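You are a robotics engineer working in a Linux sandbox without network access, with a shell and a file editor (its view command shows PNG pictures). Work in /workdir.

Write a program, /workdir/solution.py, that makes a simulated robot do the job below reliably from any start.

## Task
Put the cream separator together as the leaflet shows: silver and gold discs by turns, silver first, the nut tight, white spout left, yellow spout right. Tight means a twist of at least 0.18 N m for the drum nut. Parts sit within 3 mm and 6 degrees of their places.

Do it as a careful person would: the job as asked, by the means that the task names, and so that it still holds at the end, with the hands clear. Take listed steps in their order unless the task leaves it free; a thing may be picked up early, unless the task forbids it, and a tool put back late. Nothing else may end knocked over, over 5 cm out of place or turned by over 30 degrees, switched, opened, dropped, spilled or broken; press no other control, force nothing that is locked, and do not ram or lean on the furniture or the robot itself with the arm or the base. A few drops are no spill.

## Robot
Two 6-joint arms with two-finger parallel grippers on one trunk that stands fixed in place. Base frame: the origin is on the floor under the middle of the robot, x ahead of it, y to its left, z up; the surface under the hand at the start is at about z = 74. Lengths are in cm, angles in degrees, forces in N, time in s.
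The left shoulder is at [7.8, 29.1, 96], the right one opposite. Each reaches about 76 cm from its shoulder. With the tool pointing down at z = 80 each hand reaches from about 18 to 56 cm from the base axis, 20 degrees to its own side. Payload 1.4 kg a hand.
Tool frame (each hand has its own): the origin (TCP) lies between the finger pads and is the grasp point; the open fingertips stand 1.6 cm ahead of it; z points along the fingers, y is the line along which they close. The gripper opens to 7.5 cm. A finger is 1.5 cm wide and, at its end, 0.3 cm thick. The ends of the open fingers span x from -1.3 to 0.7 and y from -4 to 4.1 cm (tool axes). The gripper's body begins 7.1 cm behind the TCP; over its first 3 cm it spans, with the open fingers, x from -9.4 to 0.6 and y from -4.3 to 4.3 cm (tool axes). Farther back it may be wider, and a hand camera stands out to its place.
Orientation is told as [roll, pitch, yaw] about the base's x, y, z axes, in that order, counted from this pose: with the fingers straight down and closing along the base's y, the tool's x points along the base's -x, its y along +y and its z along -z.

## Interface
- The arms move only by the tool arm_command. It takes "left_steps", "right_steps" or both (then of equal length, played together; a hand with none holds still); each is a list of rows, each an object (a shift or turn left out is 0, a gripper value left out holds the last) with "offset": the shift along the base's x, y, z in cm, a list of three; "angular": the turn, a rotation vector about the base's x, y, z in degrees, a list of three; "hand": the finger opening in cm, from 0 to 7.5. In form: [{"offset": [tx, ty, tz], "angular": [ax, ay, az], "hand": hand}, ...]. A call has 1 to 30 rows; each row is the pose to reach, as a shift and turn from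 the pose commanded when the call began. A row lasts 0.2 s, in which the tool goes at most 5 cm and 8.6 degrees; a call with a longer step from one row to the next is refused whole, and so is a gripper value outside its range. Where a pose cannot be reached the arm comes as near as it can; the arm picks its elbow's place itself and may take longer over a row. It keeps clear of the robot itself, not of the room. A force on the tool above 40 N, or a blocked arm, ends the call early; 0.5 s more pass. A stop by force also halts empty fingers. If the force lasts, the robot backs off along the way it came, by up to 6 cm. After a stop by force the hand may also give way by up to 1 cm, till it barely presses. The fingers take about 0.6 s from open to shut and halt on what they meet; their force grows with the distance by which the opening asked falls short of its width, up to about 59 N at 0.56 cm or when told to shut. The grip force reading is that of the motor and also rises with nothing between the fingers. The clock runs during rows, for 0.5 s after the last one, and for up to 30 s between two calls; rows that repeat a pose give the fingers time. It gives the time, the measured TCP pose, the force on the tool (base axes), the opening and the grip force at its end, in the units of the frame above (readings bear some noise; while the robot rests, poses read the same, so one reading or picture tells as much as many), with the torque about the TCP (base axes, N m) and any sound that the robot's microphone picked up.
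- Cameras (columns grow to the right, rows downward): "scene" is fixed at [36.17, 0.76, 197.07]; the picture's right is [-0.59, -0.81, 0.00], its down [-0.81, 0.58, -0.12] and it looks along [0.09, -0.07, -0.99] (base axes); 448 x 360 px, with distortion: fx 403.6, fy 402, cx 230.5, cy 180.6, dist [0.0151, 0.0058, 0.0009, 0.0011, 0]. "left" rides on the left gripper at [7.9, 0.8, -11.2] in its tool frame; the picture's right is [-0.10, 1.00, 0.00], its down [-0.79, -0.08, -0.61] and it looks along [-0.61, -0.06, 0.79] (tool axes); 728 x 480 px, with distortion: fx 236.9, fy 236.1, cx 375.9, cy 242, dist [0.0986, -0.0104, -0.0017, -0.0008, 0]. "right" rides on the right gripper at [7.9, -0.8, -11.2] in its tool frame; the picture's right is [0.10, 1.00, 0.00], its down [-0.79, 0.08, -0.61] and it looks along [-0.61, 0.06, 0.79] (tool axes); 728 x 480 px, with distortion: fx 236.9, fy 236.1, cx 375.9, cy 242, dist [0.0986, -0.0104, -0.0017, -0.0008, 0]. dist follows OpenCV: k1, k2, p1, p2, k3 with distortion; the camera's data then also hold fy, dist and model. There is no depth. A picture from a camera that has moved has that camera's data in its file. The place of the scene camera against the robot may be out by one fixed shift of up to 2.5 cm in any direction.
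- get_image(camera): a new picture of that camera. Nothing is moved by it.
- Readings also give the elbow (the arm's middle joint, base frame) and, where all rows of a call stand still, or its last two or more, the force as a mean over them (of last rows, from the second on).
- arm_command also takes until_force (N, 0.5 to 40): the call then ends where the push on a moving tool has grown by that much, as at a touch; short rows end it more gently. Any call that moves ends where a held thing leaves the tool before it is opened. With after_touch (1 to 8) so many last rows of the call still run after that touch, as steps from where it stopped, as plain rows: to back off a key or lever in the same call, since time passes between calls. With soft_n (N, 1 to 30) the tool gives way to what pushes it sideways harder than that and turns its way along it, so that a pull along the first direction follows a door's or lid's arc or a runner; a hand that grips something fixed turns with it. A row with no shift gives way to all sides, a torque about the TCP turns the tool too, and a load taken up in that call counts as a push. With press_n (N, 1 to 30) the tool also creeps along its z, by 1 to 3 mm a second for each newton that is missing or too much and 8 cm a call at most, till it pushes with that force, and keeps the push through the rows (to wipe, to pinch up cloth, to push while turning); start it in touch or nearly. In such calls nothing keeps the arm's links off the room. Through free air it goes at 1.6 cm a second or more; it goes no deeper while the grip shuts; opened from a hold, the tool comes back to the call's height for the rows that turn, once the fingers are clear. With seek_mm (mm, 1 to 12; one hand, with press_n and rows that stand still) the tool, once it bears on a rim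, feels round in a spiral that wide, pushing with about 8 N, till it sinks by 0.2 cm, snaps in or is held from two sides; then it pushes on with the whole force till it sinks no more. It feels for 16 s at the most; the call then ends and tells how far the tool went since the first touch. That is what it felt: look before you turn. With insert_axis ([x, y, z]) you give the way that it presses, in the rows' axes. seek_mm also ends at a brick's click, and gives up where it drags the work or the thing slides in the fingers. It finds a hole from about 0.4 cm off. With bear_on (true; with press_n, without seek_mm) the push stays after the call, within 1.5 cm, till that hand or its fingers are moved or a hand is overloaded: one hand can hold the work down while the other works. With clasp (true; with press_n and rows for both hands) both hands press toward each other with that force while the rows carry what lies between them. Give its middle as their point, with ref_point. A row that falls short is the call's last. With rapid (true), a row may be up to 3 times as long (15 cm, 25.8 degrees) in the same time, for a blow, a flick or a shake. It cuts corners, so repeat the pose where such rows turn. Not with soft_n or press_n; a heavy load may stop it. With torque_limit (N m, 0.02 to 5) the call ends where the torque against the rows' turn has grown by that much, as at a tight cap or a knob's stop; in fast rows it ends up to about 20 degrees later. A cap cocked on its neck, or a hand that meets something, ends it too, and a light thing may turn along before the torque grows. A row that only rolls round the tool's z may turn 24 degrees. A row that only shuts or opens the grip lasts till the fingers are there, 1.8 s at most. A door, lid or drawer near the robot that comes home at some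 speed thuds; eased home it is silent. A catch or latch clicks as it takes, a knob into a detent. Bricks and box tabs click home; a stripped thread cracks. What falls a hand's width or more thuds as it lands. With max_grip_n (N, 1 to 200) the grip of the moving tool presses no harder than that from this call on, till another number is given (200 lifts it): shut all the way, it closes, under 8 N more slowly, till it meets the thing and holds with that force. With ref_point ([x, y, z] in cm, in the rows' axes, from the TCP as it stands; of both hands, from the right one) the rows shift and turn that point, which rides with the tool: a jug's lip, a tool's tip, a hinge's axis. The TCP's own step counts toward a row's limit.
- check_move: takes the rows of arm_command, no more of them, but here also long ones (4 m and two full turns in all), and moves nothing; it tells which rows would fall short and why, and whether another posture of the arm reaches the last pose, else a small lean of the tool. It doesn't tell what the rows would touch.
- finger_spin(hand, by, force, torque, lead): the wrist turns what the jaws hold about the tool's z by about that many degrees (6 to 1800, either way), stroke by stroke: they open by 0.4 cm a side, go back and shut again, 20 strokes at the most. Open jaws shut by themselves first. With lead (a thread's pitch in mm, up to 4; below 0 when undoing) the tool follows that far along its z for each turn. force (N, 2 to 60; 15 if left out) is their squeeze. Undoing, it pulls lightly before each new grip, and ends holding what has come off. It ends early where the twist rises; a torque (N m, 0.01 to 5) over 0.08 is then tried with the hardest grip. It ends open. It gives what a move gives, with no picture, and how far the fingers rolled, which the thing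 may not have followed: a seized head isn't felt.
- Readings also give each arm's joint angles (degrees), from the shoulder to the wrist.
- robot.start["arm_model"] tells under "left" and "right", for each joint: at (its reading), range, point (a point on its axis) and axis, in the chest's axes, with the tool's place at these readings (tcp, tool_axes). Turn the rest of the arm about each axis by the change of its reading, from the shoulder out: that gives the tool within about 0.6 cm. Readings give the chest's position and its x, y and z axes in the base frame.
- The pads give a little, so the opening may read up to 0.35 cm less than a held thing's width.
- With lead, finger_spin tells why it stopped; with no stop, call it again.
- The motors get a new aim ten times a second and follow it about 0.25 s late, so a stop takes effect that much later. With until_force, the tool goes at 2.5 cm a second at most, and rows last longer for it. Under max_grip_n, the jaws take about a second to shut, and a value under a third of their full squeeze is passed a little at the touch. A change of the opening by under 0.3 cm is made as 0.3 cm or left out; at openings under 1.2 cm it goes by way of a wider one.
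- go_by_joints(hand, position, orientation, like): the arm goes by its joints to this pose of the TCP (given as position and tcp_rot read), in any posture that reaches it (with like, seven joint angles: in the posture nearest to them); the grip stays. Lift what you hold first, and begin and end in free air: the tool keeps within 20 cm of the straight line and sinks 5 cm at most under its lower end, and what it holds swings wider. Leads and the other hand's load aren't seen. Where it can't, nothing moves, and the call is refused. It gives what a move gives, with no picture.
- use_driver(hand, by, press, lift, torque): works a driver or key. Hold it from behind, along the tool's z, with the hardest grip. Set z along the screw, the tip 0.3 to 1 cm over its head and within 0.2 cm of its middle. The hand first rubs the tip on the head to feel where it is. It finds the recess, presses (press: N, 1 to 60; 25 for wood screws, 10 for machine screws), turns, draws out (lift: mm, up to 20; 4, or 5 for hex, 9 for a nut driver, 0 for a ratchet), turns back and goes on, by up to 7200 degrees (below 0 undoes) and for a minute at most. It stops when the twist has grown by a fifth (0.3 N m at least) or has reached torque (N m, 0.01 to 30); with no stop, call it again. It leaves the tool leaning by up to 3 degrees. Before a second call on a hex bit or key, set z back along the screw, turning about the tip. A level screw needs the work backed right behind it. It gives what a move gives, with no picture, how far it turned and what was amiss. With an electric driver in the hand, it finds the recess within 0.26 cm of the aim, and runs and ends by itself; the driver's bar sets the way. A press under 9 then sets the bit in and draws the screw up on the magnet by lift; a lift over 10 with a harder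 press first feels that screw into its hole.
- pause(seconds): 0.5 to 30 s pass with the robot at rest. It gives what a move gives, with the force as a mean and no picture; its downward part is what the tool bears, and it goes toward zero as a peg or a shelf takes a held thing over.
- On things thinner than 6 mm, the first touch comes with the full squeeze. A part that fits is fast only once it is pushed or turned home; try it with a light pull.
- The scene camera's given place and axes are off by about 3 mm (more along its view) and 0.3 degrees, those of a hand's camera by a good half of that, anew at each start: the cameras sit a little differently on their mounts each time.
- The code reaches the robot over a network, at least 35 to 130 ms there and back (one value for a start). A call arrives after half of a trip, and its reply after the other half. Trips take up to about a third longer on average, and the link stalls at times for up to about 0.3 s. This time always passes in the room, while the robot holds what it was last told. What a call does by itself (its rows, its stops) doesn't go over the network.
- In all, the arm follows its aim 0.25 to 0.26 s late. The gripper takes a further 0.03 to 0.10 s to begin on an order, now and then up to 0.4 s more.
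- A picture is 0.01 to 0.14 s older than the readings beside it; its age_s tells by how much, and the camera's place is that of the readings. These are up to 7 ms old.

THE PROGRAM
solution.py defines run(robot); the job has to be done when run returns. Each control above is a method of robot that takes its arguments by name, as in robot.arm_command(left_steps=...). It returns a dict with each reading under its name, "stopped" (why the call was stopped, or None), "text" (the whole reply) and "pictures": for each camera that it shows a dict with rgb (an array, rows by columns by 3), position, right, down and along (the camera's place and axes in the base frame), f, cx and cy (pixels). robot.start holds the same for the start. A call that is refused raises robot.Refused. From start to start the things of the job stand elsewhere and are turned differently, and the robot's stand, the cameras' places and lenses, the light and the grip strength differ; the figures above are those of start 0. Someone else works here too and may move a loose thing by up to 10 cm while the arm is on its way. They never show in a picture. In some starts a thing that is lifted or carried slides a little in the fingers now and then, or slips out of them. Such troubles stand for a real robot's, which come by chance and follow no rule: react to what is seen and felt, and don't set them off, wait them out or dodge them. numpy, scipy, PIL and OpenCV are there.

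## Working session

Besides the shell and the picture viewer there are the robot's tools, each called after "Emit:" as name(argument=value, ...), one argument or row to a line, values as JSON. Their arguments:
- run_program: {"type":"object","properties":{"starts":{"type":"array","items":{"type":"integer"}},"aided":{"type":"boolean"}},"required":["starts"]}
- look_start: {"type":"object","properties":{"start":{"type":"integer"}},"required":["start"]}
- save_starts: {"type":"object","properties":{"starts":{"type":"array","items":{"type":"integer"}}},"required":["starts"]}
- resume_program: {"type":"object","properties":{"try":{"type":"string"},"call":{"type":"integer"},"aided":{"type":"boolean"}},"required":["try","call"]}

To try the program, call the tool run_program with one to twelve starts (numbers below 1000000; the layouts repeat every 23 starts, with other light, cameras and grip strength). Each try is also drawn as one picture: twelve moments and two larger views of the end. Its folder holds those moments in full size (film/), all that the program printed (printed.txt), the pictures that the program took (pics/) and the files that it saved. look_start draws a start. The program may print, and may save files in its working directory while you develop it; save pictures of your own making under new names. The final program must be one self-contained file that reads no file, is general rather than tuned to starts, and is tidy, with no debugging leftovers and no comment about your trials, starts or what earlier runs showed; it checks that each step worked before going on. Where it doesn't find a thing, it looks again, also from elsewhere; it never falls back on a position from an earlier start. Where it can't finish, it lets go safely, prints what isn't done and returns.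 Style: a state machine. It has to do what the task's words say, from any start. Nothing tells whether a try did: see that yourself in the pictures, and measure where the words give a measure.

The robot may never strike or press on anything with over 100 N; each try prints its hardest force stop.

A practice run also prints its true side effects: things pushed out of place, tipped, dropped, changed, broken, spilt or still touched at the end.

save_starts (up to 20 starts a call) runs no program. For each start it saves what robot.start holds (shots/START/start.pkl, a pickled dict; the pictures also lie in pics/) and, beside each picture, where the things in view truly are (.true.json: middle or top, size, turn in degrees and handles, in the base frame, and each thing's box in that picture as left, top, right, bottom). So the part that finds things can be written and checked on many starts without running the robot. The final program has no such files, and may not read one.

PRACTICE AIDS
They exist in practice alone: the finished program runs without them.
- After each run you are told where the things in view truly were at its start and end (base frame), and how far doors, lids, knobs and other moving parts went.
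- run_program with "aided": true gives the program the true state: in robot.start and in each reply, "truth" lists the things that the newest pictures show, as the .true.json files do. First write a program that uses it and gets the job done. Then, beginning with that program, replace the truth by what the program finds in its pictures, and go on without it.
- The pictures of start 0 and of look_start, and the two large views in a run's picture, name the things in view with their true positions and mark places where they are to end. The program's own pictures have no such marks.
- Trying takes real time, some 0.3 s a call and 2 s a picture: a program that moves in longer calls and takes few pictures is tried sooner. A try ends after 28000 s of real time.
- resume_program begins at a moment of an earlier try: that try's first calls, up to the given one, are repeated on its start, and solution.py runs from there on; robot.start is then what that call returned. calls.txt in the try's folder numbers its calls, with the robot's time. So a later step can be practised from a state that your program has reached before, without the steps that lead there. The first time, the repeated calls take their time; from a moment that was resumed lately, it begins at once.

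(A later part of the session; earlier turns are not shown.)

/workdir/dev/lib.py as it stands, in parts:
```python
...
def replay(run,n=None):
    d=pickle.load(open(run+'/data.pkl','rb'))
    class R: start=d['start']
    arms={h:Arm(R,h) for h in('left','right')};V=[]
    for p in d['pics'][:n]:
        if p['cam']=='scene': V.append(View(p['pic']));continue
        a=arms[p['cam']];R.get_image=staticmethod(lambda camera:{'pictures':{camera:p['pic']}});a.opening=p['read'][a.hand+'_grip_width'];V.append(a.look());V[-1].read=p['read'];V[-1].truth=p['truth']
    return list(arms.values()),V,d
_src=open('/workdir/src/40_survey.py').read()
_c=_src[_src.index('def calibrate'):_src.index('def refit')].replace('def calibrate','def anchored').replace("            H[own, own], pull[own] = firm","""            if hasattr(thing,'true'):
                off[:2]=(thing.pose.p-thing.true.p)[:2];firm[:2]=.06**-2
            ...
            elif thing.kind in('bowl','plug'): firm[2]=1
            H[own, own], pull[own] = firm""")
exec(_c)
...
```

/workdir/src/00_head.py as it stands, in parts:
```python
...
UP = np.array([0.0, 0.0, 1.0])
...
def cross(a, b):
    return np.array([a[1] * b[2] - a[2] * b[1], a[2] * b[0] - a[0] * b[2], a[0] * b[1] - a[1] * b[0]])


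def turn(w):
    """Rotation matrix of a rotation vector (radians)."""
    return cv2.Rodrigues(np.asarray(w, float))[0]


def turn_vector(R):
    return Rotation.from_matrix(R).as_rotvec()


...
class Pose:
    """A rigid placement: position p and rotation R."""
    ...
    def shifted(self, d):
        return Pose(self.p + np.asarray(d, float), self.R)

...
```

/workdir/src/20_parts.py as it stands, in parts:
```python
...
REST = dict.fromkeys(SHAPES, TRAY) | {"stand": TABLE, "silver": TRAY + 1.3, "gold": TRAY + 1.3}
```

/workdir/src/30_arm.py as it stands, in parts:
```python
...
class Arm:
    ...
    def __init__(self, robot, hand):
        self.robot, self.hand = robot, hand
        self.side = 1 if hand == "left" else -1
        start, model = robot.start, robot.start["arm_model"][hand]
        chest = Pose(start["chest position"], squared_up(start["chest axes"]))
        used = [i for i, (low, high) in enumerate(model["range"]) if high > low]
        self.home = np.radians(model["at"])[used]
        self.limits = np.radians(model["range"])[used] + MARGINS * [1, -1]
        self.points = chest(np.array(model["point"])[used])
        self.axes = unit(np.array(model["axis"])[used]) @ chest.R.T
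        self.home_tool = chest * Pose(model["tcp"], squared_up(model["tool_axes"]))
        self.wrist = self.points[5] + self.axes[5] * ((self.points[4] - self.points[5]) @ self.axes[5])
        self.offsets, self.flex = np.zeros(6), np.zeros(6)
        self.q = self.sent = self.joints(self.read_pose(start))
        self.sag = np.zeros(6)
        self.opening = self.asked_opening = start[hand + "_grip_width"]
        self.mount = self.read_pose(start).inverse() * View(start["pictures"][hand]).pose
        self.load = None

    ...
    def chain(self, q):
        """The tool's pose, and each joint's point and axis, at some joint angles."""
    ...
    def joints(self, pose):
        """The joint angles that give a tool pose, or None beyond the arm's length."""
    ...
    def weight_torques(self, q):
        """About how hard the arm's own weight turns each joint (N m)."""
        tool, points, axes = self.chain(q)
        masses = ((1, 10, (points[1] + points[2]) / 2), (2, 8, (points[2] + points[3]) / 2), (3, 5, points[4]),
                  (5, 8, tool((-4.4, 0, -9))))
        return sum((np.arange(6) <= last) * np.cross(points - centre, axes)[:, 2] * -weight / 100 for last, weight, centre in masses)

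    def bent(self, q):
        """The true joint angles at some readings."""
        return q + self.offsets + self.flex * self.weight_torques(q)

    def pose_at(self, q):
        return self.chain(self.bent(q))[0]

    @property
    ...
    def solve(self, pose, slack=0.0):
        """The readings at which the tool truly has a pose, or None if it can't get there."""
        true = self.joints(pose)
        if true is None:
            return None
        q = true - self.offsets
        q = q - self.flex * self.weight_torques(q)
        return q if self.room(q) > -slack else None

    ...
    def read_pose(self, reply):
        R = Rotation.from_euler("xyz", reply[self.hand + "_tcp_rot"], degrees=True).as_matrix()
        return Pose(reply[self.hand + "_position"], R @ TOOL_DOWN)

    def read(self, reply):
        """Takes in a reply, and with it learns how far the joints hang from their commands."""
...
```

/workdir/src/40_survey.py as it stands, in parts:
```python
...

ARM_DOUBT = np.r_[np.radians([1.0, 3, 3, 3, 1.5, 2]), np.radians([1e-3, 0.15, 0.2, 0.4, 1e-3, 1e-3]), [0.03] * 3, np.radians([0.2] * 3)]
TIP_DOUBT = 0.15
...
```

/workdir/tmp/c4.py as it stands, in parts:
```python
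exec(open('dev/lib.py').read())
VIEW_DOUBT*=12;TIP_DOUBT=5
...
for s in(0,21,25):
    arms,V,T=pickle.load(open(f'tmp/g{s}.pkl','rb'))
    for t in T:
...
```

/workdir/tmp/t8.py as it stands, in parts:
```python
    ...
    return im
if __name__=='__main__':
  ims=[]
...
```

```bash
cd /workdir; python3 - <<'E'
s=open('src/30_arm.py').read()
s=s.replace("self.offsets, self.flex = np.zeros(6), np.zeros(6)","self.offsets, self.flex, self.shift = np.zeros(6), np.zeros(6), np.zeros(3)")
s=s.replace('''    def bent(self, q):
        """The true joint angles at some readings."""
        return q + self.offsets + self.flex * self.weight_torques(q)

    def pose_at(self, q):
        return self.chain(self.bent(q))[0]
''','''    def true_chain(self, q):
        """The same as it truly lies at some readings."""
        tool, points, axes = self.chain(q + self.offsets + self.flex * self.weight_torques(q))
        return tool.shifted(self.shift), points + self.shift, axes

    def pose_at(self, q):
        return self.true_chain(q)[0]
''')
s=s.replace("true = self.joints(pose)","true = self.joints(pose.shifted(-self.shift))").replace("self.chain(self.bent(q))","self.true_chain(q)")
open('src/30_arm.py','w').write(s)
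s=open('src/40_survey.py').read()
a=s.index('ARM_DOUBT =');b=s.index('def refit')
s=s[:a]+'''# How far each may be off: the joints' zeros, their flex, the arm's base, and the camera's place and turn on the hand.
ARM_DOUBT = np.r_[np.radians([0.4, 0.7, 0.9, 3, 1.5, 2]), np.radians([1e-3, 0.1, 0.15, 0.4, 1e-3, 1e-3]), [1.5] * 3,
                  [0.03] * 3, np.radians([0.2] * 3)]
TIP_DOUBT = 0.3
VIEW_DOUBT = np.r_[[0.06] * 3, np.radians([0.12] * 3)]


def error_slopes(arm, q, of_camera):
    """The true pose of the camera or of the tool, and its shift and turn per error of the arm."""
    tool, points, axes = arm.true_chain(q)
    pose = tool * arm.mount if of_camera else tool
    by_joint = np.vstack([np.cross(axes, pose.p - points).T, axes.T])
    return pose, np.hstack([by_joint, by_joint * arm.weight_torques(q), np.eye(6)[:, :3], of_camera * np.kron(np.eye(2), tool.R)])


def calibrate(arms, views, things, rounds=6):
    """Finds the arms' errors and the things' poses with which all sightings agree."""
    n = len(ARM_DOUBT)
    first_view, first_thing = n * len(arms), n * len(arms) + 6 * len(views)
    columns_of = {arm: n * i + np.arange(n) for i, arm in enumerate(arms)}
    columns_of |= {item: first_view + 6 * i + np.arange(6) for i, item in enumerate(views + things)}
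    prior = np.r_[np.tile(ARM_DOUBT, len(arms)), np.tile(VIEW_DOUBT, len(views)), np.full(6 * len(things), 10)] ** -2.0
    x, mounts = np.zeros(len(prior)), {arm: arm.mount for arm in arms}
    for arm in arms:
        x[columns_of[arm][:15]] = np.r_[arm.offsets, arm.flex, arm.shift]

    def add(columns, slope, weight, miss):
        H[np.ix_(columns, columns)] += slope.T @ weight @ slope
        pull[columns] -= slope.T @ weight @ miss

    for step in range(rounds + 1):
        H, pull, slopes = np.diag(prior), -prior * x, {}
        for arm in arms:
            arm.offsets, arm.flex, arm.shift, shift, twist = np.split(x[columns_of[arm]], [6, 12, 15, 18])
            arm.mount = Pose(mounts[arm].p + shift, turn(twist) @ mounts[arm].R)
            tool, slope = error_slopes(arm, arm.home, False)
            add(columns_of[arm], slope[:3], np.eye(3) / TIP_DOUBT ** 2, tool.p - arm.home_tool.p)
        for view in views:
            camera, slope = error_slopes(view.arm, view.q, True)
            own = x[columns_of[view]]
            view.pose, slopes[view] = Pose(camera.p + own[:3], turn(own[3:]) @ camera.R), np.hstack([slope, np.eye(6)])
        if step == rounds:
            return
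        for thing in things:
            off = np.r_[0, 0, thing.pose.p[2] - REST[thing.kind], cross(UP, thing.pose.axis)]
            strange = (off[2] / 0.15) ** 2 + (off[3:] @ off[3:]) / np.radians(1.5) ** 2
            firm = np.r_[0, 0, 0.06 ** -2, [np.radians(0.5) ** -2] * 3] / (1 + strange * step / 3) ** 2
            add(columns_of[thing], np.eye(6), np.diag(firm), off)
            for s in thing.sightings:
                seen, axes = s.pose, np.kron(np.eye(2), s.view.pose.R)
                weight = axes @ s.information @ axes.T
                miss = np.r_[thing.pose.p - seen.p, cross(seen.axis, thing.pose.axis)]
                lever = np.block([[np.eye(3), np.cross(seen.p - s.view.pose.p, np.eye(3))], [np.zeros((3, 3)), np.eye(3)]])
                add(np.r_[columns_of[s.view.arm], columns_of[s.view], columns_of[thing]], np.hstack([-lever @ slopes[s.view], np.eye(6)]),
                    weight / (1 + miss @ weight @ miss / (12 if step else 3000)), miss)
        change = np.linalg.solve(H, pull)
        x[:first_thing] += change[:first_thing]
        for thing in things:
            d = change[columns_of[thing]]
            thing.pose = Pose(thing.pose.p + d[:3], turn(d[3:]) @ thing.pose.R)


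'''+s[b:]
open('src/40_survey.py','w').write(s)
s=open('dev/lib.py').read()
s=s.replace('''.replace("            H[own, own], pull[own] = firm",''','''.replace("            add(columns_of[thing], np.eye(6)",''').replace('''            H[own, own], pull[own] = firm""")''','''            add(columns_of[thing], np.eye(6)""")''')
s=s.replace("a.opening=p['read'][a.hand+'_grip_width'];","a.opening=p['read'][a.hand+'_grip_width'];a.q=a.joints(a.read_pose(p['read']));")
open('dev/lib.py','w').write(s)
E
cat > tmp/c3.py <<'E'
exec(open('dev/lib.py').read())
def rep(arms,V,T,tag):
    TT=[t for t in T if hasattr(t,'true') and t.kind in('gold','silver','hood','stand','foot','yellow','chamber')]
    A=np.vstack([[[1,0,-t.true.p[1]],[0,1,t.true.p[0]-45]] for t in TT]);b=np.concatenate([(t.pose.p-t.true.p)[:2] for t in TT]);x=np.linalg.lstsq(A,b,rcond=None)[0]
    print(tag,x[:2].round(1),'yaw %.1f'%np.degrees(x[2]),'res %.2f'%(A@x-b).std(),end=' ')
    for a in arms:
        print(np.degrees(a.offsets).round(1),np.degrees(a.flex[1:4]),'home',(a.pose_at(a.home).p-a.home_tool.p).round(1),np.std([np.r_[(v.pose.p-(a.pose_at(v.q)*a.mount).p),np.degrees(turn_vector(v.pose.R@(a.pose_at(v.q)*a.mount).R.T))] for v in V if v.arm is a],0).reshape(2,3).mean(1),end=' ')
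    print()
if __name__=='__main__':
  for s in(0,21,25):
    arms,V,T=pickle.load(open(f'tmp/g{s}.pkl','rb'))
    for a in arms: a.shift=np.zeros(3)
    TIP_DOUBT=2;anchored(arms,V,T,8);rep(arms,V,T,'anch');pickle.dump((arms,V,T),open(f'tmp/g{s}.pkl','wb'))
    print([(t.kind,t.pose.p[2].round(2)) for t in T if t.kind not in('gold','silver')])
    TIP_DOUBT=.3;calibrate(arms,V,T,8);rep(arms,V,T,'free')
E
python3 tmp/c3.py
```

```text
anch [-0.  -0.1] yaw -0.1 res 0.17 [ 0.  -0.1  0.2 -1.5 -0.6  1.8] [ 0.04 -0.04  0.22] home [-0.  -0.3  0.1] [0.04 0.1 ] [ 0.2  0.2  0.4 -2.9  0.7  0.7] [ 0.04 -0.18  0.38] home [-0.2  0.5  0.1] [0.06 0.1 ] 
[('chamber', np.float64(74.56)), ('stand', np.float64(73.96)), ('yellow', np.float64(74.91)), ('float', np.float64(74.83)), ('neck', np.float64(74.61)), ('hood', np.float64(74.74)), ('plug', np.float64(75.22)), ('foot', np.float64(74.84)), ('nut', np.float64(74.84)), ('white', np.float64(75.22)), ('bowl', np.float64(74.46))]
free [ 0.2 -0.1] yaw -0.1 res 0.18 [ 0.  -0.   0.2 -1.5 -0.6  1.8] [ 0.03 -0.05  0.22] home [ 0.1 -0.4  0.1] [0.04 0.1 ] [ 0.1  0.1  0.4 -2.9  0.6  0.8] [ 0.04 -0.18  0.39] home [-0.1  0.4  0.1] [0.07 0.1 ] 
anch [-0.  -0.1] yaw -0.1 res 0.18 [ 0.2  0.3 -0.2 -1.3  0.4  0.2] [ 0.03 -0.11  0.34] home [-0.   0.5  0.3] [0.04 0.1 ] [0.1 0.1 0.4 4.1 0.1 0.5] [ 0.03 -0.14  0.52] home [ 0.3 -1.6  0.1] [0.06 0.09] 
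[('chamber', np.float64(74.54)), ('stand', np.float64(73.93)), ('yellow', np.float64(74.88)), ('neck', np.float64(74.87)), ('plug', np.float64(75.16)), ('hood', np.float64(74.76)), ('float', np.float64(74.81)), ('foot', np.float64(74.9)), ('nut', np.float64(74.89)), ('white', np.float64(75.09)), ('bowl', np.float64(74.33))]
free [-0.2  0.4] yaw -0.2 res 0.19 [ 0.3  0.2 -0.2 -1.3  0.3  0.2] [ 0.03 -0.11  0.31] home [-0.1  1.   0.2] [0.05 0.1 ] [-0.1  0.1  0.3  4.1  0.1  0.6] [ 0.02 -0.14  0.53] home [ 0.1 -1.1  0.1] [0.06 0.09] 
anch [-0.  -0.1] yaw -0.1 res 0.16 [-0.6 -0.2  0.9 -3.9 -2.   0.7] [ 0.03 -0.05  0.17] home [ 0.1  0.9 -0.1] [0.04 0.1 ] [ 0.5 -0.2  0.6  1.2  1.8  2.6] [ 0.04 -0.14  0.39] home [ 0.3 -0.7  0.2] [0.05 0.1 ] 
[('chamber', np.float64(74.94)), ('stand', np.float64(74.14)), ('yellow', np.float64(75.22)), ('neck', np.float64(74.88)), ('hood', np.float64(74.82)), ('float', np.float64(75.1)), ('plug', np.float64(75.5)), ('foot', np.float64(74.92)), ('nut', np.float64(74.8)), ('white', np.float64(75.58)), ('bowl', np.float64(74.86))]
free [-0.3 -0.3] yaw -0.5 res 0.18 [-0.2 -0.2  0.8 -3.9 -2.1  0.7] [ 0.03 -0.05  0.14] home [ 0.2  0.8 -0.1] [0.04 0.1 ] [ 0.1 -0.2  0.6  1.2  1.7  2.7] [ 0.03 -0.15  0.41] home [-0.1 -0.8  0.2] [0.05 0.1 ] 
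```

```bash
cd /workdir; ls; ls src dev tmp runs | head -120; wc -l src/*.py dev/*.py
```

```text
dev
old
pics
runs
shots
solution.py
src
start0
tmp
dev:
ba.py
bot2.py
crop.py
e1.py
e2.py
e3.py
e4.py
e5.py
explib.py
kin.py
last.sh
lib.py
mk.sh
mont.py
rec.py
s1.py

runs:
002_start1
004_start0
005_start0
006_start0
007_start0
007_start10
007_start2
008_start0
008_start21
008_start25
009_start3
009_start8
010_start0
010_start1
010_start2
010_start3
010_start4
010_start5

src:
00_head.py
10_vision.py
20_parts.py
30_arm.py
40_survey.py

tmp:
a.png
b.png
ba1.pkl
c1.py
c2.py
c3.py
c4.py
d1.py
f1.py
f2.py
f3.py
g0.pkl
g1.py
g2.py
g21.pkl
g25.pkl
geo.py
k1.py
k2.py
m1.png
m2.png
mont.py
o1
o2
s0.png
t1.py
t10.py
t11.py
t2.py
t3.py
t4.py
t5.py
t6.py
t7.py
t8.py
t9.py
tab.py
w0.pkl
w1.pkl
w2.pkl
w3.pkl
w4.pkl
w5.pkl
  106 src/00_head.py
  358 src/10_vision.py
   68 src/20_parts.py
  206 src/30_arm.py
  191 src/40_survey.py
  133 dev/ba.py
   32 dev/bot2.py
   21 dev/crop.py
   12 dev/e1.py
   20 dev/e2.py
   18 dev/e3.py
   17 dev/e4.py
   23 dev/e5.py
   37 dev/explib.py
   33 dev/kin.py
  100 dev/lib.py
   16 dev/mont.py
   18 dev/rec.py
   14 dev/s1.py
 1423 total
```

```bash
cd /workdir; cat src/00_head.py src/20_parts.py
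```

```text
"""Assembles the cream separator: a state machine over look, pick, place and check steps."""
import copy
from functools import cached_property

import cv2
import numpy as np
from scipy.spatial.transform import Rotation

UP = np.array([0.0, 0.0, 1.0])
TOOL_DOWN = np.diag([-1.0, 1.0, -1.0])


class Trouble(Exception):
    """A step did not go as planned."""


# ---------------------------------------------------------------- geometry

def unit(v):
    return v / np.linalg.norm(v, axis=-1, keepdims=True)


def cross(a, b):
    return np.array([a[1] * b[2] - a[2] * b[1], a[2] * b[0] - a[0] * b[2], a[0] * b[1] - a[1] * b[0]])


def turn(w):
    """Rotation matrix of a rotation vector (radians)."""
    return cv2.Rodrigues(np.asarray(w, float))[0]


def turn_vector(R):
    return Rotation.from_matrix(R).as_rotvec()


def squared_up(axes):
    """The rotation matrix whose columns come nearest to three axes."""
    u, _, v = np.linalg.svd(np.array(axes, float).T)
    return u @ v


def spin(degrees):
    return turn(UP * np.radians(degrees))


def turn_onto(a, b):
    """The shortest rotation that takes direction a to direction b."""
    w = cross(a, b)
    s = np.linalg.norm(w)
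    return np.eye(3) if s < 1e-9 else turn(w / s * np.arctan2(s, a @ b))


def heading(v):
    return np.degrees(np.arctan2(v[1], v[0]))


def level(degrees):
    return np.array([np.cos(np.radians(degrees)), np.sin(np.radians(degrees)), 0.0])


def wrap(degrees, period=360.0):
    return (degrees + period / 2) % period - period / 2


def angle_between(a, b):
    return np.degrees(np.arctan2(np.linalg.norm(cross(a, b)), a @ b))


def tool_axes(azimuth, tilt, roll=0.0):
    """The tool leaning from straight down toward an azimuth, then rolled about the fingers."""
    return Rotation.from_euler("zyz", [roll, -tilt, azimuth], degrees=True).as_matrix() @ TOOL_DOWN


class Pose:
    """A rigid placement: position p and rotation R."""

    def __init__(self, p=(0, 0, 0), R=None):
        self.p = np.array(p, float)
        self.R = np.eye(3) if R is None else np.array(R, float)

    def __mul__(self, other):
        return Pose(self.p + self.R @ other.p, self.R @ other.R)

    def __call__(self, points):
        return np.asarray(points, float) @ self.R.T + self.p

    def inverse(self):
        return Pose(-self.R.T @ self.p, self.R.T)

    def shifted(self, d):
        return Pose(self.p + np.asarray(d, float), self.R)

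    def turned(self, R, about):
        return Pose(about + R @ (self.p - about), R @ self.R)

    def toward(self, other, share):
        w = turn_vector(other.R @ self.R.T)
        return Pose(self.p + share * (other.p - self.p), turn(share * w) @ self.R)

    @property
    def axis(self):
        return self.R[:, 2]

    @property
    def yaw(self):
        return heading(self.R[:, 0])


# ---------------------------------------------------------------- the parts

TABLE, TRAY = 74.0, 74.8
WORK_AREA = ((20.0, 82.0), (-72.0, 62.0))

# Colours are ranges of log(red / green), log(blue / green) and log(brightness).
SILVER = ((-0.25, 0.14), (-0.22, 0.25), (-0.9, 2))
STEEL = ((-0.25, 0.17), (-0.27, 0.25), (-1.7, 2))
GOLD = ((0.0, 0.55), (-9, -0.7), (-2, 2))
BRASS = ((0.0, 0.55), (-9, -0.62), (-1.6, 2))
BLUE = ((-9, -0.25), (0.2, 9), (-2.2, 2))
GREEN = ((-9, -0.12), (-0.9, 0.05), (-2.2, 2))
RED = ((0.6, 9), (-9, 0.2), (-1.4, 2))
MAROON = ((0.5, 9), (-9, 0.2), (-3.5, -0.7))
BLACK = ((-0.5, 0.4), (-1.2, 0.5), (-9, -1.9))


def spout(top):
    """The lines and the rod of a level trough that points along x."""
    lines = [((5.9, y, top), (13.4, y, top), 1.0) for y in (-1.1, -0.85, 0.85, 1.1)]
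    lines += [((5.9, y, top - 1.6), (13.4, y, top - 1.6), 0.3) for y in (-1.1, 1.1)]
    return dict(lines=lines, rods=[((7.0, 0, top - 0.8), (12.8, 0, top - 0.8), 1.3, 0)])


def label_lines():
    """The border of the label on the stand, which faces away from the crank."""
    low, high = ([r * level(180 + a) + z * UP for a in np.linspace(-34.5, 34.5, 7)] for r, z in ((5.17, 3.85), (4.91, 6.45)))
    border = low + high[::-1] + low[:1]
    return [(a, b, 2.0 if a[2] != b[2] else 0.5) for a, b in zip(border, border[1:])]


def foot_marks():
    return [(spin(a) @ (2.55, y, 0.97), spin(a) @ (3.35, y, 0.97), 2.0) for a in (0, 90, 180, 270) for y in (-0.1, 0.1)]


DISC = [(0.85, 1.5, 0), (1.2, 1.5, 0), (2.6, 0, 0), (2.81, 0, .5), (2.81, 0.2, 1), (1.28, 1.7, 1), (0.85, 1.7, 1)]
SHAPES = {
    "stand": Shape([(0, 0, 0), (7.6, 0, 1), (7.6, 1.0, .5), (7.05, 1.5, .5), (5.35, 1.5, .2), (4.7, 8.0, .1), (5.5, 9.4, .3),
                    (5.5, 11.5, .7), (5.3, 11.8, .3), (5.07, 11.8, 1), (5.07, 10.0, .2), (0, 10.0, 0)], MAROON, label_lines(),
                   [((4.9, 0, 6), (8.4, 0, 6), 0.55, 1), ((8.6, 0, 6), (8.6, -6.3, 6), 0.55, 0.5),
                    ((9.0, -6.3, 6), (13.4, -6.3, 6), 0.8, 1)]),
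    "foot": Shape([(0, 0, 0), (3.42, 0, .5), (3.42, 0.96, 1), (2.46, 0.96, .7), (1.26, 2.08, .5), (0.8, 2.08, .3),
                   (0.8, 7.95, .5), (0.6, 8.15, 0), (0.6, 9.5, .3), (0.48, 9.7, 1), (0, 9.7, 0)], STEEL, foot_marks(), period=90.0),
    "silver": Shape(DISC, SILVER),
    "gold": Shape(DISC, GOLD),
    "neck": Shape([(0.85, 1.5, 0), (1.2, 1.5, 0), (2.6, 0, 0), (2.85, 0, .5), (2.85, 0.15, 1), (1.3, 1.57, .3),
                   (1.3, 2.8, 1), (0.85, 2.8, 1)], BLUE),
    "hood": Shape([(0.84, 6.2, 0), (3.05, 4.3, 0), (3.05, 0, 0), (3.31, 0, .5), (3.31, 4.47, 1), (1.8, 6.04, .5),
                   (1.8, 7.2, 1), (0.84, 7.2, 1)], STEEL),
    "nut": Shape([(0.6, 0, 0), (1.5, 0, .5), (1.5, 1.4, 1), (0.6, 1.4, 1)], BRASS),
    "white": Shape([(3.55, 0.75, .7), (5.55, 0.75, 0), (5.55, 0, 0), (5.88, 0.3, 1), (5.88, 5.3, .7), (5.7, 5.6, .5),
                    (5.5, 5.25, 1), (5.5, 1.0, .3), (3.95, 1.0, 0), (3.95, 2.45, .7), (3.76, 2.66, .3), (3.56, 2.41, .7)],
                   SILVER, **spout(2.3)),
    "yellow": Shape([(2.4, 0.6, .7), (5.1, 0.6, 0), (5.1, 0, 0), (5.45, 0, 0), (5.45, 0.55, 0), (5.87, 0.55, 1), (5.87, 4.45, .7),
                     (5.67, 4.65, .5), (5.51, 4.37, 1), (5.51, 0.9, .3), (2.4, 0.9, 1)], GOLD, **spout(2.4)),
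    "chamber": Shape([(0, 0.7, 0), (5.1, 0.7, 0), (5.1, 0, 0), (5.45, 0, 0), (5.45, 0.75, 0), (5.85, 0.75, 1), (5.85, 3.97, 1),
                      (5.52, 3.97, 1), (5.52, 1.1, .3), (3.15, 1.1, .2), (3.15, 1.79, .7), (2.91, 1.79, .7), (2.91, 1.1, .3),
                      (0, 1.1, 0)], GREEN),
    "float": Shape([(0, 0, 0), (2.64, 0, 1), (2.64, 1.0, .7), (2.44, 1.26, .5), (0.8, 1.26, .2), (0.8, 2.45, .4),
                    (0.66, 2.74, .5), (0, 2.74, 0)], RED),
    "bowl": Shape([(0.65, 0.6, 0), (5.1, 0.6, 0), (5.1, 0, 0), (5.45, 0, .3), (5.45, 0.9, .3), (8.1, 4.0, .7), (8.1, 8.7, 1),
                   (7.85, 8.7, 1), (7.85, 4.1, .5), (5.2, 1.2, .3), (1.2, 1.2, 0), (1.2, 3.6, 1), (0.65, 3.6, 1)], STEEL),
    "plug": Shape([(0, 0, 0), (0.59, 0, 0), (0.59, 8.57, 0), (1.2, 8.57, 1), (1.2, 10.35, .5), (1.0, 10.5, .7), (0, 10.5, 0)], BLACK),
}
COUNTS = dict.fromkeys(SHAPES, 1) | {"silver": 5, "gold": 4}
REST = dict.fromkeys(SHAPES, TRAY) | {"stand": TABLE, "silver": TRAY + 1.3, "gold": TRAY + 1.3}
```

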